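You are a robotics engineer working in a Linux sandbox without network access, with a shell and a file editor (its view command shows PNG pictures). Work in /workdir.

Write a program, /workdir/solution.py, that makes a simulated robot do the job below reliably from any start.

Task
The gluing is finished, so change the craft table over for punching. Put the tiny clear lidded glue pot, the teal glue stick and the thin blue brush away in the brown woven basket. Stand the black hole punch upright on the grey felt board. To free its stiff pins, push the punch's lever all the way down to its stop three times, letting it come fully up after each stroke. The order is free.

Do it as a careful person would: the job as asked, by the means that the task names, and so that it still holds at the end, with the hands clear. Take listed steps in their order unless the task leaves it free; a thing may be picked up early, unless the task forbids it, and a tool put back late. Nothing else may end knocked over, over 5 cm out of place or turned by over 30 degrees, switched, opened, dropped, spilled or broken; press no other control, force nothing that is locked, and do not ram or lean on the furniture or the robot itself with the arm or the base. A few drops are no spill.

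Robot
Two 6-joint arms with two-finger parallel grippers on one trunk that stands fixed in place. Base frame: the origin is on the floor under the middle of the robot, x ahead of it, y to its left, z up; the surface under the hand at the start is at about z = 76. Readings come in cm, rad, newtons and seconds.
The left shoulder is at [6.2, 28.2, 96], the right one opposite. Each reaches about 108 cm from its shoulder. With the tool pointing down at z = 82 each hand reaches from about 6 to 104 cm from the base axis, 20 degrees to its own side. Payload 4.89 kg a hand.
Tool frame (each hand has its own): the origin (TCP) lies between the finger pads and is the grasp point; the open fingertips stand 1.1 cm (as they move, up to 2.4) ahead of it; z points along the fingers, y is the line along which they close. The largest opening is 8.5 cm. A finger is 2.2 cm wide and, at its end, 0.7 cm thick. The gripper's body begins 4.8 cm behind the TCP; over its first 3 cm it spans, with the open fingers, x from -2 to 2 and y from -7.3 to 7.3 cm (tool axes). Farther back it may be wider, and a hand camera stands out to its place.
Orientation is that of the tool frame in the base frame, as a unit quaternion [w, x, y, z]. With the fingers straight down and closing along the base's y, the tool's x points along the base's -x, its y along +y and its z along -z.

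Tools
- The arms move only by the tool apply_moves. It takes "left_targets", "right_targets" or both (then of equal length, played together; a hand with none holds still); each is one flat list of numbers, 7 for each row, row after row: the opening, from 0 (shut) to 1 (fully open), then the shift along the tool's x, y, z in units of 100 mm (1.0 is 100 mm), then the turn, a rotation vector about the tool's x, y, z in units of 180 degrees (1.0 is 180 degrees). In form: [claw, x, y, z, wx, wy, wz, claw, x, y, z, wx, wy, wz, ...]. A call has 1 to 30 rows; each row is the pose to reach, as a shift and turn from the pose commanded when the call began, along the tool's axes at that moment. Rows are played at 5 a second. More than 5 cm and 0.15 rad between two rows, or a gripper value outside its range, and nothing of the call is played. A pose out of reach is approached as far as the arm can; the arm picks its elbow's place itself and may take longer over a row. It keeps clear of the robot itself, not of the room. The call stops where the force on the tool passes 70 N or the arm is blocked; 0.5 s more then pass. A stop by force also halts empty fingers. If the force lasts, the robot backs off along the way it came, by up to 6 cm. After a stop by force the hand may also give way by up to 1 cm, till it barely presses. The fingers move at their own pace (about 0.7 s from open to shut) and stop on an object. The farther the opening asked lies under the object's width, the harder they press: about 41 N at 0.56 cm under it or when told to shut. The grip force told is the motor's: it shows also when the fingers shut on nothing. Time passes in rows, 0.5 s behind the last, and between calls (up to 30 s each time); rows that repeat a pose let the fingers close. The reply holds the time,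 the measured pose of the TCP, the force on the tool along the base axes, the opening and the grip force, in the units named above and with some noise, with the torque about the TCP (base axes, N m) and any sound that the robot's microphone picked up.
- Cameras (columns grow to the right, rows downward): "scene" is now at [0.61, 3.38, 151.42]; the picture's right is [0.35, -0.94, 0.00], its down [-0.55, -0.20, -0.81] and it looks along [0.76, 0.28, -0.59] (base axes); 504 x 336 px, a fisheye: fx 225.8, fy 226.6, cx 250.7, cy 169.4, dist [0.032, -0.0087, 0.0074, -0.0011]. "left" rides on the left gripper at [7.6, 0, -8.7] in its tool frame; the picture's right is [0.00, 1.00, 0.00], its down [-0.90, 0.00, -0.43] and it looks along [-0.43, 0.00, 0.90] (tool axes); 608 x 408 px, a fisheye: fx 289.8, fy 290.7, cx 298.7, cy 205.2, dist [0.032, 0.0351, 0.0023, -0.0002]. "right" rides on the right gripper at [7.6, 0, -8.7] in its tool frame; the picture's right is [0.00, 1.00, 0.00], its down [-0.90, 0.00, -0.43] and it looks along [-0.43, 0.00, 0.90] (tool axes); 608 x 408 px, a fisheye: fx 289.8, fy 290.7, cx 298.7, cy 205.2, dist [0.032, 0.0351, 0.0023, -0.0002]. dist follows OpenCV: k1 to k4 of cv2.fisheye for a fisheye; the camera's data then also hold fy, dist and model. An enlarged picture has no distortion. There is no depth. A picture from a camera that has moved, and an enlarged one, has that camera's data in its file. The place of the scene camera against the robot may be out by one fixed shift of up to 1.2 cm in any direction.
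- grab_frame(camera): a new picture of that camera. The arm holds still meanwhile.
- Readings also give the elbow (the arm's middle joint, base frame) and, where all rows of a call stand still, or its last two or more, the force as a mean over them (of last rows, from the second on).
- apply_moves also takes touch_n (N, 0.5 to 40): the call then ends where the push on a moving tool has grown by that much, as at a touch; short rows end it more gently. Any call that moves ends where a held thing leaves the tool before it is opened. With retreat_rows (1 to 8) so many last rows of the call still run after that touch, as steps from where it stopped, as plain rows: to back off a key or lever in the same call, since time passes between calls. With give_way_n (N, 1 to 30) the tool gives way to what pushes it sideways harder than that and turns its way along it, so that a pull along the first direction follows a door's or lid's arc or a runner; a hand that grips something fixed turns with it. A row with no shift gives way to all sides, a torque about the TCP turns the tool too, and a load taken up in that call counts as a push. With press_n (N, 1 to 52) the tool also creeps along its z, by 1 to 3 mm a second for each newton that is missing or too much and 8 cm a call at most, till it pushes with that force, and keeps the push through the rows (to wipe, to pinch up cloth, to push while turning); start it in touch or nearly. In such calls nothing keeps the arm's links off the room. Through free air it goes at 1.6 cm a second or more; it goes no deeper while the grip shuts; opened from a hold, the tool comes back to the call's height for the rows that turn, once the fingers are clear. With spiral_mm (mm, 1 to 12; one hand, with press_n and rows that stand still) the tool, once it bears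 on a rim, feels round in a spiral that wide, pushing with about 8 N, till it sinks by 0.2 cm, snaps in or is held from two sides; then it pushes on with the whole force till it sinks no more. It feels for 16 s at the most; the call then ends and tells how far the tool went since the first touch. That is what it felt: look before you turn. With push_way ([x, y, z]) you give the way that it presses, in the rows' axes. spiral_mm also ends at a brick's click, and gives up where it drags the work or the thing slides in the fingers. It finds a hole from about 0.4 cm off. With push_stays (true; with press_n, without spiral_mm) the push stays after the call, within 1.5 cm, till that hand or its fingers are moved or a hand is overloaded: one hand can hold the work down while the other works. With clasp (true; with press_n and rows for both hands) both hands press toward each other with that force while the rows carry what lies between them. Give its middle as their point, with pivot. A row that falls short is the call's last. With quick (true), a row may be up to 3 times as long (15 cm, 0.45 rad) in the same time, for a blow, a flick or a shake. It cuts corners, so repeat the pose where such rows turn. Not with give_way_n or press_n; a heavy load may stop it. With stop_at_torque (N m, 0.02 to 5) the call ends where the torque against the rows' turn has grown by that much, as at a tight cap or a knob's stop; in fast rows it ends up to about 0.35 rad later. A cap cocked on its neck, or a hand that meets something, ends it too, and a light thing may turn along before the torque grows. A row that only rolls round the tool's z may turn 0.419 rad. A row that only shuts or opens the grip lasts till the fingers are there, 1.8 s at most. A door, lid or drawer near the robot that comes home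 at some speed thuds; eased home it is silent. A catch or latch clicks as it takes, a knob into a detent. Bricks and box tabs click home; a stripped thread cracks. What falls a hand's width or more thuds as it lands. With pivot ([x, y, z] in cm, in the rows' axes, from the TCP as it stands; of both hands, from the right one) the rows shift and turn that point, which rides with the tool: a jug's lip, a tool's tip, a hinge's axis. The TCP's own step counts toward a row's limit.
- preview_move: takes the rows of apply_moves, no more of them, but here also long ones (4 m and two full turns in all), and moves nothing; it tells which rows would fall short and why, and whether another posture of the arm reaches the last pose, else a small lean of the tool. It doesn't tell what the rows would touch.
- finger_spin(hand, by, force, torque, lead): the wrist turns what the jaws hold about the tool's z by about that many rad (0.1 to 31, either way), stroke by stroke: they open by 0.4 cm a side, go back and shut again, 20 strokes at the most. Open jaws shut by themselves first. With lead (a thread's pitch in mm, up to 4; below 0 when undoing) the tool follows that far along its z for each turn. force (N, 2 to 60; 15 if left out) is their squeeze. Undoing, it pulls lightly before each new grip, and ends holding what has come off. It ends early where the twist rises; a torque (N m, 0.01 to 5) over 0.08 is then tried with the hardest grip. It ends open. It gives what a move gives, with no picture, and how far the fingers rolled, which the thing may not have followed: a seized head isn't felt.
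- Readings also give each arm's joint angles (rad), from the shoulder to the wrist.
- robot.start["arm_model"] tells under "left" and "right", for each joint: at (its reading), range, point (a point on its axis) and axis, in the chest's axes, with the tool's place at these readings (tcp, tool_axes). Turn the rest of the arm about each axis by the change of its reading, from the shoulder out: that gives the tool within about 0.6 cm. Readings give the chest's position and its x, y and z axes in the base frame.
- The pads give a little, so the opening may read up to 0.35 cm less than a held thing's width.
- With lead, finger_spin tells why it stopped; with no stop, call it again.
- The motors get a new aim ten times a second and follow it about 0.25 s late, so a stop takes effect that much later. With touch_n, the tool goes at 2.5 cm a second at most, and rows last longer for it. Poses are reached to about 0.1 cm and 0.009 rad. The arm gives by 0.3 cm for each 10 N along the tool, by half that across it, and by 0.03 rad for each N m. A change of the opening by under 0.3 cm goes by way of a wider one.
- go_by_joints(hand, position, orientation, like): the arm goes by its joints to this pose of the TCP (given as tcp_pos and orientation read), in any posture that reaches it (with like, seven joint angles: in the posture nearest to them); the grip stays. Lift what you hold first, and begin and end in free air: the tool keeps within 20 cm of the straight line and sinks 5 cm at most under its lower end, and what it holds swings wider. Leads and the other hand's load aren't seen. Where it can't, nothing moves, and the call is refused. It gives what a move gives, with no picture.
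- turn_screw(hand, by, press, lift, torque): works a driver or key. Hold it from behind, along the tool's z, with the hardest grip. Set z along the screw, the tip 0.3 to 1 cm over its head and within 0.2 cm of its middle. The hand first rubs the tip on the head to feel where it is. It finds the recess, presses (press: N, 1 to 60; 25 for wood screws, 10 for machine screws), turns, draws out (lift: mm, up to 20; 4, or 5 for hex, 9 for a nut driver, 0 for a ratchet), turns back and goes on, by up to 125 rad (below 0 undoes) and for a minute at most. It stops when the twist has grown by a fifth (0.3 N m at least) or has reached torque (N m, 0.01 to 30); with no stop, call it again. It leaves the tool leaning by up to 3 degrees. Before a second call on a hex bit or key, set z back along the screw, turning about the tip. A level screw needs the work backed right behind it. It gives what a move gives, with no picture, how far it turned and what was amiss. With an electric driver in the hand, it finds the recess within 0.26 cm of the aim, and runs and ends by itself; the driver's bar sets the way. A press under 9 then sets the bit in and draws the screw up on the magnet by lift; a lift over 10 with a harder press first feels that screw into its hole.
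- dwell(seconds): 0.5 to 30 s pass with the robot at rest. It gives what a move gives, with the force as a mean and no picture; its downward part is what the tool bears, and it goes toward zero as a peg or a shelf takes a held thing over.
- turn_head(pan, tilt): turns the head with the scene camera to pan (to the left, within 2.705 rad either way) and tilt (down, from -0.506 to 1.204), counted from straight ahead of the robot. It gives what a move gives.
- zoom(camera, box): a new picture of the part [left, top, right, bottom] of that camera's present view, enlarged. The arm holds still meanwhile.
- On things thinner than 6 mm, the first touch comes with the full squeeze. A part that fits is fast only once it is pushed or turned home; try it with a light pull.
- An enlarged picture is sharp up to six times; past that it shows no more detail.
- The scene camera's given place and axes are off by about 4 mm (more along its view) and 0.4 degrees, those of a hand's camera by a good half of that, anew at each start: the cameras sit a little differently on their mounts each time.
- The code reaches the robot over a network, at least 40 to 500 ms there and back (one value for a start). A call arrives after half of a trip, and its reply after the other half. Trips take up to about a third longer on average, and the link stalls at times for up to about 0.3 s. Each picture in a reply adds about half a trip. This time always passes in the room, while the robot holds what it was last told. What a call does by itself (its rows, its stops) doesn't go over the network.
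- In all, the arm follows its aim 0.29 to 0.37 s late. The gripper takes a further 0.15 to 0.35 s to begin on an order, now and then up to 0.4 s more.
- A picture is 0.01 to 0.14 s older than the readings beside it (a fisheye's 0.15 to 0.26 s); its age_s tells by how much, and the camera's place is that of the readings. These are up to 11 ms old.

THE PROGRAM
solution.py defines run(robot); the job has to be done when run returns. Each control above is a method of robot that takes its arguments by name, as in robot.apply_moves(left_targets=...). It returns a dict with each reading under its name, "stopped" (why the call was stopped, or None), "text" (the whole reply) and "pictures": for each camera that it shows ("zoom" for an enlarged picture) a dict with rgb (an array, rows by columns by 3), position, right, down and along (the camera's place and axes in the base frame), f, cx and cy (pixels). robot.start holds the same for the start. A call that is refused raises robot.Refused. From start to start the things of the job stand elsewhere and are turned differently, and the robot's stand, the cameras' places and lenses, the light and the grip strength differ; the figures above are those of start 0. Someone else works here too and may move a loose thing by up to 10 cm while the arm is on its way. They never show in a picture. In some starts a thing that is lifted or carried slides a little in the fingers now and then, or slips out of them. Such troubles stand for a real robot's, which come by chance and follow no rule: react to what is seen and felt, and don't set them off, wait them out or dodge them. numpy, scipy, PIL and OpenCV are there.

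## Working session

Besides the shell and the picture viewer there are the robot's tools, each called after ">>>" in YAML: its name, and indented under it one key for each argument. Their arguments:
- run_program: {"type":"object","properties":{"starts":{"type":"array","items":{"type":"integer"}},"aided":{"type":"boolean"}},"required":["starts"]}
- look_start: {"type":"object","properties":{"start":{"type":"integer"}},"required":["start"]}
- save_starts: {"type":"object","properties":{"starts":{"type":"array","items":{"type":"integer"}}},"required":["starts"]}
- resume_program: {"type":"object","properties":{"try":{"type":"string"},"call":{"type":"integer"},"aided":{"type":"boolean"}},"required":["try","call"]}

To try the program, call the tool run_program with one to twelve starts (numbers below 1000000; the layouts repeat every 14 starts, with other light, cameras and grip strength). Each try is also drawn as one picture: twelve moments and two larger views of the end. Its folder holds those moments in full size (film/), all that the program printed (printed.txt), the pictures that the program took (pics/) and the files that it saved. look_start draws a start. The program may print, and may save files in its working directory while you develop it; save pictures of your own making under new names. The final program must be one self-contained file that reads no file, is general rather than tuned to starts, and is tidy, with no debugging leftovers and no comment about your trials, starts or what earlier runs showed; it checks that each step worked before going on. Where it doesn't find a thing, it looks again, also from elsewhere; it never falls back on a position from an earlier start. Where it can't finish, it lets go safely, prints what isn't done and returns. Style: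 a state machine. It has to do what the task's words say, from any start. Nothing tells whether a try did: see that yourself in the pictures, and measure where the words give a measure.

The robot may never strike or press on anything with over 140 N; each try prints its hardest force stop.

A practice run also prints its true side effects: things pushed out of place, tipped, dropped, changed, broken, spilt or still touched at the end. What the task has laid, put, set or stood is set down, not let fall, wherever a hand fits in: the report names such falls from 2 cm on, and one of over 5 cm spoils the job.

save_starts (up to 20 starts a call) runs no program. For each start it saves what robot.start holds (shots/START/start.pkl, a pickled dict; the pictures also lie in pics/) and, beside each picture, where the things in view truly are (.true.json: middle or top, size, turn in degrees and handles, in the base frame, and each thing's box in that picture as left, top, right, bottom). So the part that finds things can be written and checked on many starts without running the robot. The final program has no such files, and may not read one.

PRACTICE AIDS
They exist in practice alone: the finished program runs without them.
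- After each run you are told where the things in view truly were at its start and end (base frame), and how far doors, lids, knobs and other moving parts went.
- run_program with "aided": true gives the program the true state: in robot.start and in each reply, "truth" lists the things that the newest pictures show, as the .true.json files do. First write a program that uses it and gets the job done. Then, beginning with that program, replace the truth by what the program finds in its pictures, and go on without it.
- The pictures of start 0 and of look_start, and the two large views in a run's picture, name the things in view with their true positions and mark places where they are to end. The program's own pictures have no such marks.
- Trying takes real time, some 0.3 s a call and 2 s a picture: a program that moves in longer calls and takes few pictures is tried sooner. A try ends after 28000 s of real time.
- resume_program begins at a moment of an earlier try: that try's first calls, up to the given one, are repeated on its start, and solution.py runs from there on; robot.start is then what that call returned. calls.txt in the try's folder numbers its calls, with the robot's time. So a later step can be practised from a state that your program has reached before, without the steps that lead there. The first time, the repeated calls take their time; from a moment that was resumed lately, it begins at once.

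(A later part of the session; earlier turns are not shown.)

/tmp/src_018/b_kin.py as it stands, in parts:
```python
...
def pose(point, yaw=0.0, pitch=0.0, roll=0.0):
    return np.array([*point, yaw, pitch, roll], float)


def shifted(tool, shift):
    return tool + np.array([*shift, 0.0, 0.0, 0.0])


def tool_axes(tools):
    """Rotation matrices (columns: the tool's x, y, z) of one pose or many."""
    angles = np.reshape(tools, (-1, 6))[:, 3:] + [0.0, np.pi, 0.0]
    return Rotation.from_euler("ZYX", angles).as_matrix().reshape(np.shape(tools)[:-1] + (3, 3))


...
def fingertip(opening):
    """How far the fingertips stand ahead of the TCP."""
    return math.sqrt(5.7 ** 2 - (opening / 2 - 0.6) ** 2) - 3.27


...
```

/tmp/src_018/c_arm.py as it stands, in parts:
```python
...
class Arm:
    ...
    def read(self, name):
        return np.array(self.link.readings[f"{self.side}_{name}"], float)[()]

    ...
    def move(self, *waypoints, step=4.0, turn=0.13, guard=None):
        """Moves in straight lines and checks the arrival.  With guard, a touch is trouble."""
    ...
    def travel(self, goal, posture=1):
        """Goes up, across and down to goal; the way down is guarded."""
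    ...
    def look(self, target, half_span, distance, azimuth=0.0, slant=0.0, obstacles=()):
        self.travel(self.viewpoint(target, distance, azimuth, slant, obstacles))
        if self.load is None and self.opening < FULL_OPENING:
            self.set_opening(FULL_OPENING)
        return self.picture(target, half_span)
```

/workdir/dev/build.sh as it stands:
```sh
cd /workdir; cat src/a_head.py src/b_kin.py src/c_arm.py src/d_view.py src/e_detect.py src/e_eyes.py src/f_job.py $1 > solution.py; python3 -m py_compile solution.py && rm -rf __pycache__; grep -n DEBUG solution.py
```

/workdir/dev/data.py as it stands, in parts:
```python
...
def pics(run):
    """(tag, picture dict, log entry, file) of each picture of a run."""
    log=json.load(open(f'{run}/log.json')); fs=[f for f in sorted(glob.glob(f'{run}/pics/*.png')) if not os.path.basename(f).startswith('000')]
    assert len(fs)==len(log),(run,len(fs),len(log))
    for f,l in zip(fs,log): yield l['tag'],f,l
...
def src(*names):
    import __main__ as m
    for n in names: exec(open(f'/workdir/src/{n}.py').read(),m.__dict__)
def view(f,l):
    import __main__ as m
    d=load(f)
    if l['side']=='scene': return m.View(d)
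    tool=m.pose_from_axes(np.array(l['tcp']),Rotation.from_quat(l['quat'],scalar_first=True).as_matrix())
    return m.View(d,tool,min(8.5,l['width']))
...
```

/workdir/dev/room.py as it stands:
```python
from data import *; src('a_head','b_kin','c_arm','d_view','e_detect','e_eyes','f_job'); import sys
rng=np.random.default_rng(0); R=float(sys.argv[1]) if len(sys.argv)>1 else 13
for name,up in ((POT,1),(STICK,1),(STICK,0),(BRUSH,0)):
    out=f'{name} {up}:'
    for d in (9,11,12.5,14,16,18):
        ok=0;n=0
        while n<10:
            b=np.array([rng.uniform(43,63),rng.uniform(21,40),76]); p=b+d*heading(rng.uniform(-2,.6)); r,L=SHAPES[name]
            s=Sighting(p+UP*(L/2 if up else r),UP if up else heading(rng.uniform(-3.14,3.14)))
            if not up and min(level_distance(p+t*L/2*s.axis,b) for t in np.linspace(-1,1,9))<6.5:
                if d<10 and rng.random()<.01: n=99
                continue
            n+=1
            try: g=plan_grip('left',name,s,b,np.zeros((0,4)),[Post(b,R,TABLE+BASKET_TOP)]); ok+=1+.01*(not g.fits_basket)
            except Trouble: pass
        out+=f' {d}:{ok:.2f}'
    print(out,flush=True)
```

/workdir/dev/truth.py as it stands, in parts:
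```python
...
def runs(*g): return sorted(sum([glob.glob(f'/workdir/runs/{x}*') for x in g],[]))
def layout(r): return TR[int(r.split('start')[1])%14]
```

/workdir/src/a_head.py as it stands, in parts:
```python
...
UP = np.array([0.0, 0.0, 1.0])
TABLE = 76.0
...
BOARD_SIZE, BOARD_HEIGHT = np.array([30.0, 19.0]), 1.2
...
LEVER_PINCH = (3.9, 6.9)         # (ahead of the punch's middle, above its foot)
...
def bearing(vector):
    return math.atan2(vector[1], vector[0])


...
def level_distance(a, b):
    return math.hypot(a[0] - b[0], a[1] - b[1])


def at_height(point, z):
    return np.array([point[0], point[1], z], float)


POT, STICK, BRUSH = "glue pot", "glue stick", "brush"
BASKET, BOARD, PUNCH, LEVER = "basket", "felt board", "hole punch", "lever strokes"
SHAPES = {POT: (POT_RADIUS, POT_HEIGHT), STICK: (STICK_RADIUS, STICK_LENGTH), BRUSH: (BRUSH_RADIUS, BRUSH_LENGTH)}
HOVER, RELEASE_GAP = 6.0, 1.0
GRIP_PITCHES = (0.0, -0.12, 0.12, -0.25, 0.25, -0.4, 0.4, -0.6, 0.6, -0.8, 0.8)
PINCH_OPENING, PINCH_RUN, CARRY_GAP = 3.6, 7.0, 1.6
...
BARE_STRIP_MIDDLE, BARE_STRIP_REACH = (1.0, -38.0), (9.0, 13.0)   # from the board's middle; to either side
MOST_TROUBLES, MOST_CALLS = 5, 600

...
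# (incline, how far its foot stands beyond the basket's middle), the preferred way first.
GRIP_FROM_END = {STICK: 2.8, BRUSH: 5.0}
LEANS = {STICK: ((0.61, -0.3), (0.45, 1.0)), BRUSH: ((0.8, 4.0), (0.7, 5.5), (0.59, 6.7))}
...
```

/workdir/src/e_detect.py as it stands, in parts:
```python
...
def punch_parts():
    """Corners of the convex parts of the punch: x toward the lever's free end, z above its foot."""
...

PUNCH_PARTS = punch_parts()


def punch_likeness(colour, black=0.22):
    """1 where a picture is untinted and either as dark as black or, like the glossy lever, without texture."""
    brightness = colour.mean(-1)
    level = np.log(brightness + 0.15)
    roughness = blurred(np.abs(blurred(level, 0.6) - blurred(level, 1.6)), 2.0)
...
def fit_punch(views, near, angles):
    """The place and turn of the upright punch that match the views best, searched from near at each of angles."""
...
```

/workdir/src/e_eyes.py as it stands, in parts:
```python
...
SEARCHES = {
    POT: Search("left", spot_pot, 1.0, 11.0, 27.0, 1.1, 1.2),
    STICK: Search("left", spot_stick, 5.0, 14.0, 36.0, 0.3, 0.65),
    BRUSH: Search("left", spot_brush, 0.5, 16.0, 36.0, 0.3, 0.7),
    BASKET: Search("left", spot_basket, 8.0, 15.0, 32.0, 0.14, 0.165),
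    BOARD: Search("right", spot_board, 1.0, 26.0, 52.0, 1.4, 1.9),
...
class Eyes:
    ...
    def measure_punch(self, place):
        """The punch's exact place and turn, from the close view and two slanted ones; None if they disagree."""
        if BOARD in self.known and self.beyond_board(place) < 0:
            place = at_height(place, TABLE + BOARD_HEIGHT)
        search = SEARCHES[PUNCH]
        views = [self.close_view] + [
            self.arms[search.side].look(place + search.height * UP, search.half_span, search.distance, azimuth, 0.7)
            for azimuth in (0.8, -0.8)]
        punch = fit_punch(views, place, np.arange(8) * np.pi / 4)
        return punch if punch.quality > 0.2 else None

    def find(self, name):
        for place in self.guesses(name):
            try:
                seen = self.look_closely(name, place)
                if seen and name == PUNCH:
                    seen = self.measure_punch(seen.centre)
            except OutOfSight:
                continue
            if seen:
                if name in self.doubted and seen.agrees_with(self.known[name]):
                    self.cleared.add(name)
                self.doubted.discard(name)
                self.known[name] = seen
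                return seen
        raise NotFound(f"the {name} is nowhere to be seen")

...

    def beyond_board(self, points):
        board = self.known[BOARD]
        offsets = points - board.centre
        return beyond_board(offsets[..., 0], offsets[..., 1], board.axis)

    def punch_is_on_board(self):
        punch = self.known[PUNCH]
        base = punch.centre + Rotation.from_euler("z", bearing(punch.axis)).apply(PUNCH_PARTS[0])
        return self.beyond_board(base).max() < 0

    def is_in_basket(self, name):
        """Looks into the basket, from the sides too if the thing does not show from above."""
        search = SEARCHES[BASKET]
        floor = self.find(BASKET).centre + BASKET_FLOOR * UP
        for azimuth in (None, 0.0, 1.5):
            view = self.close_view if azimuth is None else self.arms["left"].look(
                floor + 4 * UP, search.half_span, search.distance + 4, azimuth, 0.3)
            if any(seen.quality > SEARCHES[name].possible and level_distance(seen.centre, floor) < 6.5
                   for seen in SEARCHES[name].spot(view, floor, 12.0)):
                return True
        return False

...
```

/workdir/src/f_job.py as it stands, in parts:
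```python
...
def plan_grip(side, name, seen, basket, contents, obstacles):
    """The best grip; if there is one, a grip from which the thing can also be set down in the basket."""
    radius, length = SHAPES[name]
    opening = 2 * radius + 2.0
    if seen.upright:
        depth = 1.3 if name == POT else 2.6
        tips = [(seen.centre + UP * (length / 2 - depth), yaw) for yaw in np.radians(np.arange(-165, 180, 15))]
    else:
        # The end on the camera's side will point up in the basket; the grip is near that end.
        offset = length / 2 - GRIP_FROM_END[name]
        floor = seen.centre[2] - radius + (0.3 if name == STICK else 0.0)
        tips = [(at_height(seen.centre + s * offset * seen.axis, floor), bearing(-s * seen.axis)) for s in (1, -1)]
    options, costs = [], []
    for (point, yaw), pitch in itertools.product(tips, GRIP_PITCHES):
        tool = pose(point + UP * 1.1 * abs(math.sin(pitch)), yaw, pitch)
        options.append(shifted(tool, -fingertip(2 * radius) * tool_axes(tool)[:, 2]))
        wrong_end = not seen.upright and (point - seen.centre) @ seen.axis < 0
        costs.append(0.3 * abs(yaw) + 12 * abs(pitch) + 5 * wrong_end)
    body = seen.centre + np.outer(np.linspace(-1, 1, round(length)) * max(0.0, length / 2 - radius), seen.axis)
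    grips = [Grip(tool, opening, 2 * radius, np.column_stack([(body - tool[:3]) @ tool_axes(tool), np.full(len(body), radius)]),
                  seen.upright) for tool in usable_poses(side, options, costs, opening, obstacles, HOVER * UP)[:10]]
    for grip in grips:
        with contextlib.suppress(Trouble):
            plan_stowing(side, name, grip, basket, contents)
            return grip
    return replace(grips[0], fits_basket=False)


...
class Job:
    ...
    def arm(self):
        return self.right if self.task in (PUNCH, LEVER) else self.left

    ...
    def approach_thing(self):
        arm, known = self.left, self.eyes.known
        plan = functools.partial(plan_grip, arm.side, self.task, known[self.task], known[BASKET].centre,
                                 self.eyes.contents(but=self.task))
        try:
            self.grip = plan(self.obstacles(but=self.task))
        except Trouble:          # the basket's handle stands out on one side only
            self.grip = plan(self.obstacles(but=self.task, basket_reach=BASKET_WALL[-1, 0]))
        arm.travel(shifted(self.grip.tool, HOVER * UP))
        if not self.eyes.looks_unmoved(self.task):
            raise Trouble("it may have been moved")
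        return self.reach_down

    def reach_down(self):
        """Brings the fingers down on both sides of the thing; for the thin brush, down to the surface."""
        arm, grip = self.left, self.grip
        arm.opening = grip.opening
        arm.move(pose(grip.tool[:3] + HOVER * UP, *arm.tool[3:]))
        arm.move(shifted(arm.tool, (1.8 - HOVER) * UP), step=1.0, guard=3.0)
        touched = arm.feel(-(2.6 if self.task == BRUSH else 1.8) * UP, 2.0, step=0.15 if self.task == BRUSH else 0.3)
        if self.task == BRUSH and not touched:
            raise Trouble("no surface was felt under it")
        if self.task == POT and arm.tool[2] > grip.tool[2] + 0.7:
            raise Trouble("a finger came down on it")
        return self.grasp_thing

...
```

>>> run_program:
  starts: [0,1,3,7,10]
  aided: true

```text
start 0: the program ran to its end; ended at 629 s after 434 calls; force stops 0; side effects: brush was dropped, not set down; glue brush was let fall 14 cm into its place; picture: runs/022_start0/film.png
truly, at the start (base frame, cm): glue stick middle [63.4, 17.2, 80.8], turned 177.0 degrees; woven basket middle [49.6, 31.1, 83.3], turned -3.0 degrees; glue pot middle [84.1, 29.2, 77.2], turned -178.0 degrees; glue brush middle [78.3, 9.6, 76.6], turned 32.0 degrees; hole punch middle [59.5, -32.6, 77.9], turned -99.0 degrees; felt ironing board top [49.0, -4.0, 77.2], turned -90.0 degrees; hole punch lever middle [58.5, -32.4, 81.8], turned to -0.0 degrees (shut 0.0, open 16.0); basket handle middle [49.8, 38.3, 88.6], turned to 97.0 degrees (shut -97.0, open 97.0); felt ironing board middle [49.0, -4.0, 76.6], turned -90.0 degrees; paper towel middle [72.4, -9.6, 76.7], its own corners [[78.7, -2.5, 77.3], [65.4, -3.4, 76.2], [66.3, -16.8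, 76.2], [79.0, -15.8, 79.2]], 98% lying open
truly, at the end (base frame, cm): glue stick middle [49.6, 28.2, 81.5], turned 136.0 degrees; woven basket middle [49.6, 31.0, 83.3], turned -2.0 degrees; glue pot middle [51.4, 32.6, 77.7], turned -149.0 degrees; glue brush middle [58.6, 21.4, 76.2], turned 31.0 degrees; hole punch middle [49.5, -4.4, 79.1], turned -63.0 degrees; felt ironing board top [49.0, -4.0, 77.2], turned -90.0 degrees; hole punch lever middle [48.5, -4.9, 83.0], turned to -0.0 degrees (shut 0.0, open 16.0); basket handle middle [49.6, 38.3, 88.6], turned to 97.0 degrees (shut -97.0, open 97.0)
truly, parts that move: hole punch lever turns from 0 (shut) to 16 (open) degrees: -0 at the start, -0 to 3.6 on the way, -0 at the end; basket handle turns from -97 (shut) to 97 (open) degrees: 97 at the start, 97 to 97 on the way, 97 at the end; glue pot lid turns from 0 (shut) to 150 (open) degrees: -0 at the start, -0 to 0.1 on the way, -0 at the end
glue pot: dropped by the test
glue stick: dropped by the test
brush: dropped by the test
brush: the left hand touched something on its way
brush: the left hand touched something on its way
brush: the left hand touched something on its way
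brush: the left hand touched something on its way
drop at 0.08513104455552423
hole punch: dropped by the test
Not done: brush

start 1: the program ran to its end; ended at 645 s after 472 calls; force stops 0; side effects: glue stick was dropped, not set down; brush was dropped, not set down; glue stick was let fall 13 cm into its place; glue brush was let fall 14 cm into its place; picture: runs/022_start1/film.png
truly, at the start (base frame, cm): glue stick middle [64.4, 2.1, 80.8], turned -117.0 degrees; woven basket middle [44.4, 28.7, 83.3], turned 97.0 degrees; glue pot middle [84.1, 29.2, 77.2], turned -178.0 degrees; glue brush middle [78.4, 9.5, 76.6], turned 32.0 degrees; hole punch middle [38.8, -45.9, 77.9], turned 107.0 degrees; felt ironing board top [49.0, -4.0, 77.2], turned -90.0 degrees; hole punch lever middle [39.8, -45.6, 81.8], turned to -0.0 degrees (shut 0.0, open 16.0); basket handle middle [37.3, 27.6, 88.6], turned to 97.0 degrees (shut -97.0, open 97.0); felt ironing board middle [49.0, -4.0, 76.6], turned -90.0 degrees
truly, at the end (base frame, cm): glue stick middle [60.4, 16.5, 77.2], turned -22.0 degrees; woven basket middle [48.8, 23.2, 83.3], turned 88.0 degrees; glue pot middle [47.4, 24.3, 77.7], turned 167.0 degrees; glue brush middle [55.0, 19.4, 76.2], turned 48.0 degrees; hole punch middle [49.6, -4.6, 79.1], turned 78.0 degrees; felt ironing board top [49.0, -4.0, 77.2], turned -90.0 degrees; hole punch lever middle [50.7, -4.9, 83.0], turned to -0.0 degrees (shut 0.0, open 16.0); basket handle middle [41.6, 23.3, 88.6], turned to 97.0 degrees (shut -97.0, open 97.0); glue pot lid middle [47.4, 24.3, 78.8], turned to -0.0 degrees (shut 0.0, open 150.0)
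truly, parts that move: hole punch lever turns from 0 (shut) to 16 (open) degrees: -0 at the start, -0 to 3.7 on the way, -0 at the end; basket handle turns from -97 (shut) to 97 (open) degrees: 97 at the start, 97 to 97 on the way, 97 at the end; glue pot lid turns from 0 (shut) to 150 (open) degrees: -0 at the start, -0 to -0 on the way, -0 at the end
glue pot: dropped by the test
glue pot: the left hand touched something on its way
glue stick: dropped by the test
glue stick: there is no room for the hand
glue stick: there is no room for the hand
glue stick: there is no room for the hand
glue stick: there is no room for the hand
brush: dropped by the test
brush: there is no room for the hand
brush: there is no room for the hand
brush: there is no room for the hand
brush: there is no room for the hand
drop at 2.005259187293749
hole punch: dropped by the test
hole punch: it may have been moved
Not done: glue stick, brush

start 3: the program ran to its end; ended at 911 s after 531 calls; force stops 0; side effects: chrysanthemum leaf was pushed out of place; crumb was pushed out of place; brush was dropped, not set down; glue brush was let fall 15 cm into its place; picture: runs/022_start3/film.png
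truly, at the start (base frame, cm): glue stick middle [64.0, -0.8, 80.8], turned -175.0 degrees; woven basket middle [55.2, 27.5, 83.3], turned -4.0 degrees; glue pot middle [84.1, 24.2, 77.2], turned -178.0 degrees; glue brush middle [78.3, 4.5, 76.6], turned 32.0 degrees; hole punch middle [49.4, -59.9, 77.9], turned 157.0 degrees; felt ironing board top [49.0, -9.0, 77.2], turned -90.0 degrees; hole punch lever middle [49.8, -59.0, 81.8], turned to -0.0 degrees (shut 0.0, open 16.0); basket handle middle [55.5, 34.7, 88.6], turned to 97.0 degrees (shut -97.0, open 97.0)
truly, at the end (base frame, cm): glue stick middle [54.5, 28.8, 81.5], turned -165.0 degrees; woven basket middle [55.3, 27.7, 83.3], turned -6.0 degrees; glue pot middle [56.7, 25.9, 77.7], turned -168.0 degrees; glue brush middle [62.6, 16.9, 76.2], turned 29.0 degrees; hole punch middle [49.3, -9.5, 79.1], turned 83.0 degrees; felt ironing board top [49.0, -9.0, 77.2], turned -90.0 degrees; hole punch lever middle [50.3, -9.6, 83.0], turned to -0.0 degrees (shut 0.0, open 16.0); basket handle middle [55.9, 34.9, 88.6], turned to 97.0 degrees (shut -97.0, open 97.0)
truly, parts that move: hole punch lever turns from 0 (shut) to 16 (open) degrees: -0 at the start, -0 to 5.6 on the way, -0 at the end; basket handle turns from -97 (shut) to 97 (open) degrees: 97 at the start, 97 to 97 on the way, 97 at the end; glue pot lid turns from 0 (shut) to 150 (open) degrees: -0 at the start, -0 to 0.1 on the way, -0 at the end
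glue pot: dropped by the test
glue pot: it may have been moved
glue stick: dropped by the test
brush: dropped by the test
brush: the left hand touched something on its way
brush: the left hand touched something on its way
brush: the left hand touched something on its way
brush: the left hand touched something on its way
drop at 2.552965141771608
hole punch: dropped by the test
hole punch: it may have been moved
hole punch: the right hand touched something on its way
hole punch: it may have been moved
Not done: brush

start 7: the program ran to its end; ended at 729 s after 502 calls; force stops 0; side effects: crumb was pushed out of place; crumb was pushed out of place; crumb was pushed out of place; brush was dropped, not set down; glue brush was let fall 14 cm into its place; picture: runs/022_start7/film.png
truly, at the start (base frame, cm): glue stick middle [73.8, 26.1, 80.8], turned -177.0 degrees; woven basket middle [56.0, 33.0, 83.3], turned -18.0 degrees; glue pot middle [89.1, 29.2, 77.2], turned -178.0 degrees; glue brush middle [83.4, 9.5, 76.6], turned 32.0 degrees; hole punch middle [46.1, -28.2, 77.9], turned -158.0 degrees; felt ironing board top [54.0, -4.0, 77.2], turned -90.0 degrees; hole punch lever middle [45.7, -27.3, 81.8], turned to -0.0 degrees (shut 0.0, open 16.0); basket handle middle [58.1, 39.9, 88.6], turned to 97.0 degrees (shut -97.0, open 97.0)
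truly, at the end (base frame, cm): glue stick middle [56.8, 33.8, 77.9], turned -142.0 degrees; woven basket middle [56.3, 33.2, 83.3], turned -21.0 degrees; glue pot middle [58.6, 35.2, 77.7], turned 164.0 degrees; glue brush middle [63.3, 23.5, 76.2], turned 29.0 degrees; hole punch middle [49.0, -20.4, 78.9], turned 172.0 degrees; felt ironing board top [54.0, -4.0, 77.2], turned -90.0 degrees; hole punch lever middle [49.2, -20.0, 82.9], turned to -0.0 degrees (shut 0.0, open 16.0); basket handle middle [58.7, 40.0, 88.6], turned to 97.0 degrees (shut -97.0, open 97.0)
truly, parts that move: hole punch lever turns from 0 (shut) to 16 (open) degrees: -0 at the start, -0 to -0 on the way, -0 at the end; basket handle turns from -97 (shut) to 97 (open) degrees: 97 at the start, 97 to 97 on the way, 97 at the end; glue pot lid turns from 0 (shut) to 150 (open) degrees: -0 at the start, -0 to -0 on the way, -0 at the end
glue pot: dropped by the test
glue stick: dropped by the test
brush: dropped by the test
brush: the left hand touched something on its way
brush: the left hand touched something on its way
brush: the left hand touched something on its way
brush: the left hand touched something on its way
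drop at 1.789255052126979
hole punch: dropped by the test
hole punch: it may have been moved
hole punch: the right hand touched something on its way
hole punch: it may have been moved
hole punch: the right hand touched something on its way
Not done: brush, hole punch

start 10: the program ran to its end; ended at 605 s after 416 calls; force stops 0; side effects: brush was dropped, not set down; glue brush was let fall 14 cm into its place; picture: runs/022_start10/film.png
truly, at the start (base frame, cm): glue stick middle [72.4, 13.2, 80.8], turned 123.0 degrees; woven basket middle [53.2, 22.9, 83.3], turned 37.0 degrees; glue pot middle [89.1, 24.2, 77.2], turned -178.0 degrees; glue brush middle [83.3, 4.5, 76.6], turned 32.0 degrees; hole punch middle [44.5, -39.0, 77.9], turned 119.0 degrees; felt ironing board top [54.0, -9.0, 77.2], turned -90.0 degrees; hole punch lever middle [45.4, -38.5, 81.8], turned to -0.0 degrees (shut 0.0, open 16.0); basket handle middle [48.7, 28.6, 88.6], turned to 97.0 degrees (shut -97.0, open 97.0); felt ironing board middle [54.0, -9.0, 76.6], turned -90.0 degrees
truly, at the end (base frame, cm): glue stick middle [51.2, 24.0, 81.5], turned 126.0 degrees; woven basket middle [53.2, 22.9, 83.3], turned 37.0 degrees; glue pot middle [54.9, 21.3, 77.7], turned -177.0 degrees; glue brush middle [61.3, 15.6, 76.2], turned 35.0 degrees; hole punch middle [54.2, -10.0, 79.1], turned 73.0 degrees; felt ironing board top [54.0, -9.0, 77.2], turned -90.0 degrees; hole punch lever middle [55.2, -10.3, 83.0], turned to -0.0 degrees (shut 0.0, open 16.0); basket handle middle [48.7, 28.6, 88.6], turned to 97.0 degrees (shut -97.0, open 97.0)
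truly, parts that move: hole punch lever turns from 0 (shut) to 16 (open) degrees: -0 at the start, -0 to 4.1 on the way, -0 at the end; basket handle turns from -97 (shut) to 97 (open) degrees: 97 at the start, 97 to 97 on the way, 97 at the end; glue pot lid turns from 0 (shut) to 150 (open) degrees: -0 at the start, -0 to -0 on the way, -0 at the end; card box flap turns from -90 (shut) to 20 (open) degrees: 9 at the start, 9 to 9 on the way, 9 at the end
glue pot: dropped by the test
glue stick: dropped by the test
brush: dropped by the test
brush: there is no room for the hand
brush: there is no room for the hand
brush: there is no room for the hand
brush: there is no room for the hand
drop at 1.8310055628228419
hole punch: dropped by the test
hole punch: it may have been moved
Not done: brush
```

```bash
cd /workdir; sed -n 1,60p runs/022_start1/trace.txt | grep -v "glue pot \[(" | cut -c1-140; echo; grep -A70 -m1 "carry_thing brush\|recover brush" runs/022_start0/trace.txt | cut -c1-140 | head -32; echo; grep -A80 -m1 "recover hole" runs/022_start7/trace.txt | grep -v "felt board\|let_go\|hole punch \[(" | cut -c1-140
```

```text
2.8 -298 0 find_thing glue pot [ 54.47  13.29 115.81   0.     0.    -0.  ] 8.49
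       0 basket [([44.1, 28.5, 76.0], 'U', 0.31)]
       1 basket [([44.4, 28.4, 76.0], 'U', 0.27)]
23.8 -278 5 approach_thing glue pot [86.3  28.97 93.6   0.    0.24  0.  ] 8.49
31.3 -273 6 reach_down glue pot [83.9  29.05 85.21  0.    0.    0.  ] 8.49
38.0 -268 6 grasp_thing glue pot [83.9  29.05 79.21  0.    0.    0.  ] 4.24
53.3 -259 6 recover glue pot [58.82 28.64 90.    0.    0.    0.  ] 0.0
53.3 -259 6 let_go glue pot [58.82 28.64 90.    0.    0.    0.  ] 0.0
59.2 -254 6 find_thing glue pot [58.82 28.64 95.9   0.    0.    0.  ] 1.01
       6 basket [([44.3, 28.4, 76.0], 'U', 0.28)]
76.3 -239 10 approach_thing glue pot [62.97 28.61 93.27  0.    0.34  0.  ] 8.51
81.9 -235 10 recover glue pot [60.28 28.34 90.93  0.    0.6   0.  ] 8.51
81.9 -235 10 let_go glue pot [60.28 28.34 90.93  0.    0.6   0.  ] 8.51
84.9 -233 10 find_thing glue pot [60.28 28.34 95.89  0.    0.6   0.  ] 8.51
       10 basket [([49.0, 22.9, 76.0], 'U', 0.25)]
       11 basket [([48.7, 22.9, 76.0], 'U', 0.26)]
102.1 -216 15 approach_thing glue pot [63.07 28.31 93.27  0.    0.34  0.  ] 8.51
115.4 -209 16 reach_down glue pot [59.73 28.81 85.45 -2.62 -0.4   0.  ] 8.51
122.2 -204 16 grasp_thing glue pot [59.73 28.81 79.45 -2.62 -0.4   0.  ] 4.21
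143.1 -193 16 let_go glue pot [66.8  32.56 79.52 -2.62 -0.4   0.  ] 2.39
153.2 -188 16 find_thing glue pot [67.3  32.86 95.97 -2.62 -0.4   0.  ] 3.4
       16 basket [([48.7, 22.8, 76.0], 'U', 0.27)]
175.3 -171 20 approach_thing glue pot [70.13 32.06 93.27  0.    0.34  0.  ] 8.52
188.1 -164 21 reach_down glue pot [66.08 31.99 85.21  2.88  0.    0.  ] 8.52
194.8 -159 21 grasp_thing glue pot [66.08 31.99 79.21  2.88  0.    0.  ] 4.25
198.3 -156 21 carry_thing glue pot [66.08 31.99 83.21  2.88  0.    0.  ] 2.35
       21 basket [([49.2, 23.3, 76.0], 'U', 0.26)]
202.4 -153 22 set_thing_down glue pot [46.88 23.85 96.76  2.62  0.    0.  ] 2.35
215.8 -145 22 let_go glue pot [47.38 24.35 79.85  2.62  0.    0.  ] 2.35
225.8 -140 22 check_basket glue pot [47.38 24.35 95.9   2.62  0.    0.  ] 3.32
       22 basket [([48.7, 22.8, 76.0], 'U', 0.26)]
234.5 -134 23 find_thing glue stick [ 53.35  23.27 105.27   0.     0.34   0.  ] 8.51
       22 glue stick [([64.12, 0.86, 77.23], -56.4, 0.76)]
       23 glue stick [([64.2, 1.92, 80.85], 'U', 0.97)]
237.7 -131 24 approach_thing glue stick [ 68.27   0.83 106.27   0.     0.34   0.  ] 8.51
       24 glue stick [([64.42, 1.84, 80.85], 'U', 0.91)]
242.7 -126 25 reach_down glue stick [64.2   1.92 91.5   0.    0.    0.  ] 8.51
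249.3 -121 25 grasp_thing glue stick [64.2   1.92 85.5   0.    0.    0.  ] 4.52
264.1 -112 25 recover glue stick [57.34 11.16 95.    0.    0.    0.  ] 0.0
264.1 -112 25 let_go glue stick [57.34 11.16 95.    0.    0.    0.  ] 0.0

316.9 -75 28 recover brush [61.8  23.53 93.   -2.59  0.    0.  ] 0.0
316.9 -75 28 let_go brush [61.8  23.53 93.   -2.59  0.    0.  ] 0.0
321.8 -70 28 find_thing brush [61.8  23.53 95.9  -2.59  0.    0.  ] 1.0
       28 basket [([49.4, 31.0, 76.0], 'U', 0.27)]
       28 brush []
       29 brush [([56.5, 20.84, 77.2], 30.2, 0.61)]
       30 brush [([56.73, 20.16, 77.2], 30.2, 0.53)]
       31 brush [([58.18, 21.31, 76.5], 30.4, 0.98)]
341.1 -55 32 approach_thing brush [ 66.05  23.45 101.7    0.     0.34   0.  ] 8.51
353.6 -49 32 recover brush [63.07 24.18 87.28 -2.61 -0.6   0.  ] 8.51
353.6 -49 32 let_go brush [63.07 24.18 87.28 -2.61 -0.6   0.  ] 8.51
358.1 -47 32 find_thing brush [63.07 24.18 95.89 -2.61 -0.6   0.  ] 8.51
       32 basket [([49.4, 30.9, 76.0], 'U', 0.27)]
       32 brush []
       33 brush [([56.54, 20.91, 77.2], 29.9, 0.61)]
       34 brush [([56.72, 20.19, 77.2], 30.1, 0.55)]
       35 brush [([58.16, 21.31, 76.5], 30.4, 0.98)]
376.1 -33 36 approach_thing brush [ 62.43  21.23 101.7    0.     0.34   0.  ] 8.51
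388.6 -27 36 recover brush [63.05 24.18 87.28 -2.61 -0.6   0.  ] 8.51
388.6 -27 36 let_go brush [63.05 24.18 87.28 -2.61 -0.6   0.  ] 8.51
393.1 -25 36 find_thing brush [63.05 24.18 95.89 -2.61 -0.6   0.  ] 8.51
       36 basket [([49.4, 30.9, 76.0], 'U', 0.27)]
       36 brush []
       37 brush [([56.53, 20.98, 77.2], 29.7, 0.61)]
       38 brush [([56.72, 20.2, 77.2], 30.2, 0.55)]
       39 brush [([58.17, 21.31, 76.5], 30.4, 0.98)]
411.1 -11 40 approach_thing brush [ 62.41  21.23 101.7    0.     0.34   0.  ] 8.51
423.8 -5 40 recover brush [63.06 24.18 87.36 -2.61 -0.6   0.  ] 8.51
423.8 -5 40 let_go brush [63.06 24.18 87.36 -2.61 -0.6   0.  ] 8.51
428.2 -3 40 find_thing brush [63.06 24.18 95.89 -2.61 -0.6   0.  ] 8.51
       40 basket [([49.4, 30.9, 76.0], 'U', 0.27)]
       40 brush []

526.7 74 52 recover hole punch [ 52.01 -14.56  86.57   2.52  -0.09  -1.35] 0.0
536.1 81 52 find_punch hole punch [ 5.442e+01 -1.019e+01  9.825e+01  2.520e+00 -9.000e-02 -1.350e+00] 3.61
       56 fit [([49.1, -20.24, 76.0], 81.5, 0.25)]
560.4 99 57 approach_lever hole punch [ 41.21 -12.32  98.02  -0.8   -0.36   0.  ] 8.55
       57 fit [([48.11, -22.51, 76.0], 80.2, 0.3)]
580.2 110 58 recover hole punch [ 5.148e+01 -9.830e+00  8.458e+01  2.900e+00 -2.000e-02 -1.330e+00] 3.65
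586.7 114 58 find_punch hole punch [ 5.148e+01 -9.830e+00  9.813e+01  2.900e+00 -2.000e-02 -1.330e+00] 3.65
       61 fit [([49.09, -20.28, 76.0], 82.1, 0.25)]
609.6 129 62 approach_lever hole punch [ 40.8  -12.25  98.02  -0.8   -0.36   0.  ] 8.49
629.5 139 62 pinch_lever hole punch [ 5.136e+01 -9.840e+00  8.458e+01  2.910e+00 -2.000e-02 -1.330e+00] 3.63
632.2 141 62 recover hole punch [ 5.041e+01 -1.373e+01  8.359e+01  2.910e+00 -2.000e-02 -1.330e+00] 3.63
640.5 147 62 find_punch hole punch [ 5.136e+01 -9.840e+00  9.813e+01  2.910e+00 -2.000e-02 -1.330e+00] 3.63
       65 fit [([49.07, -20.53, 76.0], 82.1, 0.25)]
663.2 162 66 approach_lever hole punch [ 41.28 -12.54  98.02  -0.8   -0.36   0.  ] 8.51
       66 fit [([48.89, -23.1, 76.0], 82.5, 0.34)]
676.6 169 67 recover hole punch [ 5.135e+01 -1.010e+01  8.458e+01 -2.400e-01  2.000e-02  1.330e+00] 3.65
683.1 173 67 find_punch hole punch [ 5.135e+01 -1.010e+01  9.813e+01 -2.400e-01  2.000e-02  1.330e+00] 3.65
       70 fit [([49.08, -20.57, 76.0], 81.9, 0.25)]
701.1 186 71 approach_lever hole punch [ 41.27 -12.54  98.02  -0.8   -0.36   0.  ] 8.51
714.6 192 71 pinch_lever hole punch [ 5.140e+01 -1.014e+01  8.458e+01 -2.400e-01  2.000e-02  1.330e+00] 3.63
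717.3 194 71 recover hole punch [ 5.045e+01 -1.394e+01  8.361e+01 -2.400e-01  2.000e-02  1.330e+00] 3.68
725.5 200 71 finish hole punch [ 5.140e+01 -1.014e+01  9.813e+01 -2.400e-01  2.000e-02  1.330e+00] 3.62
```

```bash
cd /workdir; python3 - <<'E'
p='src/f_job.py'; s=open(p).read()
old=s[s.index('    if seen.upright:\n        depth'):s.index('    body = seen.centre')]
new='''    if seen.upright:
        point = seen.centre + UP * (length / 2 - UPRIGHT_GRIP_DEPTH[name])
        tips = [(point, yaw, 0.0) for yaw in np.radians(np.arange(-165, 180, 15))]
    else:
        # The end on the camera's side will point up in the basket; the grip is near that end.
        middle = seen.centre - UP * (radius - (0.3 if name == STICK else 0.0))
        tips = [(middle + end * (length / 2 - inset) * seen.axis, bearing(-end * seen.axis), 8.0 * rank + 5.0 * (end < 0))
                for end in (1, -1) for rank, inset in enumerate(GRIP_FROM_END[name])]
    rolls = (0.0, 0.3, -0.3) if name == STICK and not seen.upright else (0.0,)
    options, costs = [], []
    for (point, yaw, dislike), pitch, roll in itertools.product(tips, GRIP_PITCHES, rolls):
        tool = pose(point + UP * 1.1 * abs(math.sin(pitch)), yaw, pitch, roll)
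        options.append(shifted(tool, -fingertip(2 * radius) * tool_axes(tool)[:, 2]))
        costs.append(0.3 * abs(yaw) + 12 * abs(pitch) + 30 * abs(roll) + dislike)
'''
s=s.replace(old,new)
s=s.replace('''        arm.travel(shifted(self.grip.tool, HOVER * UP))
        if not self.eyes''','''        arm.opening = self.grip.opening
        arm.travel(shifted(self.grip.tool, HOVER * UP))
        if not self.eyes''')
s=s.replace('''        arm.opening = grip.opening
        arm.move(pose(grip.tool[:3] + HOVER * UP, *arm.tool[3:]))
''','')
open(p,'w').write(s)
p='src/a_head.py'; s=open(p).read()
s=s.replace("GRIP_FROM_END = {STICK: 2.8, BRUSH: 5.0}","GRIP_FROM_END = {STICK: (2.8, 1.2), BRUSH: (5.0, 2.5)}")
s=s.replace("GRIP_PITCHES =","UPRIGHT_GRIP_DEPTH = {POT: 1.3, STICK: 2.6}\nGRIP_PITCHES =")
s=s.replace("MOST_TROUBLES, MOST_CALLS = 5, 600","MOST_TROUBLES, MOST_CALLS = 7, 900")
open(p,'w').write(s)
p='src/e_eyes.py'; s=open(p).read()
old=s[s.index('        if BOARD in self.known and self.beyond_board(place) < 0:'):s.index('    def find(self, name):')]
new='''        search = SEARCHES[PUNCH]
        place = at_height(place, TABLE + BOARD_HEIGHT * (self.beyond_board(place) < 0))
        views = [self.close_view] + [
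            self.arms[search.side].look(place + search.height * UP, search.half_span, search.distance, azimuth, 0.7)
            for azimuth in (0.8, -0.8)]
        punch = fit_punch(views, place, np.arange(8) * np.pi / 4)
        level = self.level_under(punch)
        if level != place[2]:
            punch = fit_punch(views, at_height(punch.centre, level), [bearing(punch.axis)])
        return punch if punch.quality > 0.2 else None

    def level_under(self, punch):
        """The height of the punch's foot; if it is tilted over the board's edge, of its sole under the lever's front."""
        if self.beyond_board(punch.centre) < 0:
            return TABLE + BOARD_HEIGHT
        if self.beyond_board(base_corners(punch)).min() > -0.5:
            return TABLE
        return TABLE + BOARD_HEIGHT * (1 - self.beyond_board(punch.centre + LEVER_PINCH[0] * punch.axis) / 8)

'''
s=s.replace(old,new)
old=s[s.index('    def beyond_board(self, points):'):s.index('    def is_in_basket')]
new='''    def beyond_board(self, points):
        if BOARD not in self.known:
            return np.full(np.shape(points)[:-1], np.inf)
        board = self.known[BOARD]
        offsets = points - board.centre
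        return beyond_board(offsets[..., 0], offsets[..., 1], board.axis)

    def punch_is_on_board(self):
        return self.beyond_board(base_corners(self.known[PUNCH])).max() < 0

'''
s=s.replace(old,new)
open(p,'w').write(s)
p='src/e_detect.py'; s=open(p).read()
s=s.replace('''PUNCH_PARTS = punch_parts()

''','''PUNCH_PARTS = punch_parts()


def base_corners(punch):
    return punch.centre + Rotation.from_euler("z", bearing(punch.axis)).apply(PUNCH_PARTS[0])

''')
open(p,'w').write(s)
E
cd dev; cat > hov.py <<'E'
from truth import *; src('a_head','b_kin','c_arm','d_view','e_detect','e_eyes')
for r in runs('012','018'):
    L=layout(r); out=r[-3:]
    for tag,f,l in pics(r):
        if tag.startswith('approach_thing'):
            n=tag.split(' ',1)[1]; v=view(f,dict(l,width=2*SHAPES[n][0]+2)); S=SEARCHES[n].spot(v,at_height(L[n],76),SHAPES[n][1]/2+5)
            out+=f' | {n} '+(f'{S[0].quality:.2f} {level_distance(S[0].centre,L[n]):.1f}' if S else 'none')
    print(out)
E
python3 hov.py & python3 room.py 10.4 > /tmp/o; wait; cat /tmp/o
```

```text
104 | glue pot 1.76 0.1 | glue stick 0.96 0.1 | brush 0.99 0.4
105 | glue pot 1.64 0.0 | glue stick 0.94 0.1 | brush 0.98 0.1
106 | glue pot 1.90 0.2 | glue stick 0.89 0.2 | brush 0.99 0.2
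107 | glue pot 1.59 0.2 | glue stick 0.92 0.2 | brush 0.99 0.2
108 | glue pot 1.98 0.1 | glue stick 0.88 0.2 | brush 0.98 0.4
109 | glue pot 1.85 0.3 | glue stick 0.88 0.1 | brush 0.96 0.2
110 | glue pot 1.60 0.2 | glue stick 0.93 0.1 | brush 1.00 0.0
111 | glue pot 1.91 0.3 | glue stick 0.91 0.2 | brush 0.97 0.2
112 | glue pot 1.77 0.3 | glue stick 0.91 0.4 | brush 0.99 0.4
113 | glue pot 1.94 0.2 | glue stick 0.87 0.4 | glue stick 0.86 0.7 | brush 0.98 0.3
114 | glue pot 1.90 0.3 | glue stick 0.93 0.4 | brush 0.75 0.2
117 | glue pot 1.62 0.1 | glue stick 0.95 0.1 | brush 1.00 0.3
196 | glue pot 1.69 0.2 | glue stick 0.90 0.4 | brush 0.99 0.4
197 | glue pot 1.87 0.3 | glue stick 0.89 0.5 | brush 1.00 0.5
198 | glue pot 2.18 0.3 | glue stick 0.86 0.5 | brush 0.76 0.2
199 | glue pot 2.12 0.2 | glue stick 0.91 0.3 | brush 1.00 0.2
200 | glue pot 1.87 0.1 | glue stick 0.93 0.2 | brush 1.00 0.2
201 | glue pot 1.73 0.3 | glue stick 0.89 0.4 | brush 0.95 0.4
202 | glue pot 1.76 0.2 | glue stick 0.93 0.3 | brush 0.98 0.4
203 | glue pot 1.80 0.4 | glue stick 0.95 0.5 | brush 0.99 0.5
204 | glue pot 1.93 0.0 | glue stick 0.84 0.4 | brush 0.99 0.3
205 | glue pot 1.65 0.1 | glue stick 0.93 0.2 | brush 0.99 0.0
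206 | glue pot 1.85 0.4 | glue stick 0.85 0.5 | brush 1.00 0.3
207 | glue pot 1.99 0.1 | glue stick 0.90 0.2 | brush 0.98 0.4
glue pot 1: 9:0.00 11:5.05 12.5:10.10 14:10.10 16:10.00 18:10.00
glue stick 1: 9:0.00 11:6.03 12.5:10.00 14:10.00 16:10.00 18:10.00
glue stick 0: 9:2.02 11:7.01 12.5:10.00 14:10.01 16:10.00 18:10.01
brush 0: 9:4.00 11:9.00 12.5:10.00 14:10.00 16:10.02 18:10.00
```

```bash
cd /workdir && ls && ls dev src && wc -l src/* && cat dev/build.sh && cat dev/drop4.py
```

```text
dev
pics
runs
shots
solution.py
src
start0
dev:
a1.py
build.sh
build_aided.sh
cd1.py
cd2.py
core0.py
data.py
drop.py
drop2.py
drop3.py
drop4.py
ex1.py
ex2.py
ex3.py
ex4.py
ex5.py
ex6.py
ex7.py
eyes_truth.py
fits.py
geo.py
harness.py
hov.py
lib.py
lp.py
lp2.py
m0.png
m1.png
m2.png
m3.png
m4.png
mont.py
moved.py
p1.py
p2.py
p3.py
p4.py
p5.py
p6.py
p7.py
p8.py
p9.py
pb.py
pb2.py
plantest.py
plantest2.py
plantest3.py
potdata.py
q1.py
q10.py
q11.py
q12.py
q13.py
q14.py
q2.py
q3.py
q4.py
q5.py
q6.py
q7.py
q8.py
q9.py
rescore.py
room.py
rs2.py
rs3.py
selfcol.py
selfcol2.py
selfcol3.py
summ.py
t.png
t2.png
tile.py
truth.py
v1.py
v2.py
v3.py
x1.py
x2.py
x3.py

src:
a_head.py
b_kin.py
c_arm.py
d_view.py
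e_detect.py
e_eyes.py
f_job.py
  105 src/a_head.py
  161 src/b_kin.py
  195 src/c_arm.py
  133 src/d_view.py
  229 src/e_detect.py
  179 src/e_eyes.py
  518 src/f_job.py
 1520 total
cd /workdir; cat src/a_head.py src/b_kin.py src/c_arm.py src/d_view.py src/e_detect.py src/e_eyes.py src/f_job.py $1 > solution.py; python3 -m py_compile solution.py && rm -rf __pycache__; grep -n DEBUG solution.py


# ---- drop test: next to the basket, and on the board's edge
_dropped=set(); _carry=Job.carry_thing
def carry_thing(self):
    if self.task in _dropped: return _carry(self)
    _dropped.add(self.task); arm=self.left
    rng=np.random.default_rng(int(self.link.readings['clock']*10))
    basket=self.eyes.known[BASKET].centre
    p=basket+rng.uniform(12.5,15)*heading(bearing(arm.tool[:3]-basket))
    arm.travel(pose(at_height(p,TABLE+{POT:14,STICK:19,BRUSH:17}[self.task]),*arm.tool[3:])); arm.load=None; arm.set_opening(3.6); arm.set_opening(0.)
    raise Trouble('dropped by the test')
Job.carry_thing=carry_thing
_cp=Job.carry_punch
def carry_punch(self):
    if PUNCH in _dropped: return _cp(self)
    _dropped.add(PUNCH); arm,known=self.right,self.eyes.known
    rng=np.random.default_rng(int(self.link.readings['clock']*10))
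    _,way=plan_carry(arm.side,arm.tool,arm.posture,known[PUNCH],known[BOARD].centre,self.obstacles(but=PUNCH))
    cs=np.linspace(known[PUNCH].centre,known[BOARD].centre,len(way)); k=np.abs(self.eyes.beyond_board(cs)-rng.uniform(0,3.5)).argmin()
    print('drop at',self.eyes.beyond_board(cs)[k]); self.carrying=True
    arm.move(way[0],step=.8); arm.move(*way[1:k+1],step=2.1,turn=.1); arm.load=None; arm.set_opening(5.); arm.move(backed_off(arm.tool,4.),step=1.); arm.set_opening(0.)
    raise Trouble('dropped by the test')
Job.carry_punch=carry_punch
_init=Job.__init__
def init(self,robot):
    _init(self,robot); self.link.calls_left=900; self.open_tasks.remove(LEVER)
Job.__init__=init
```

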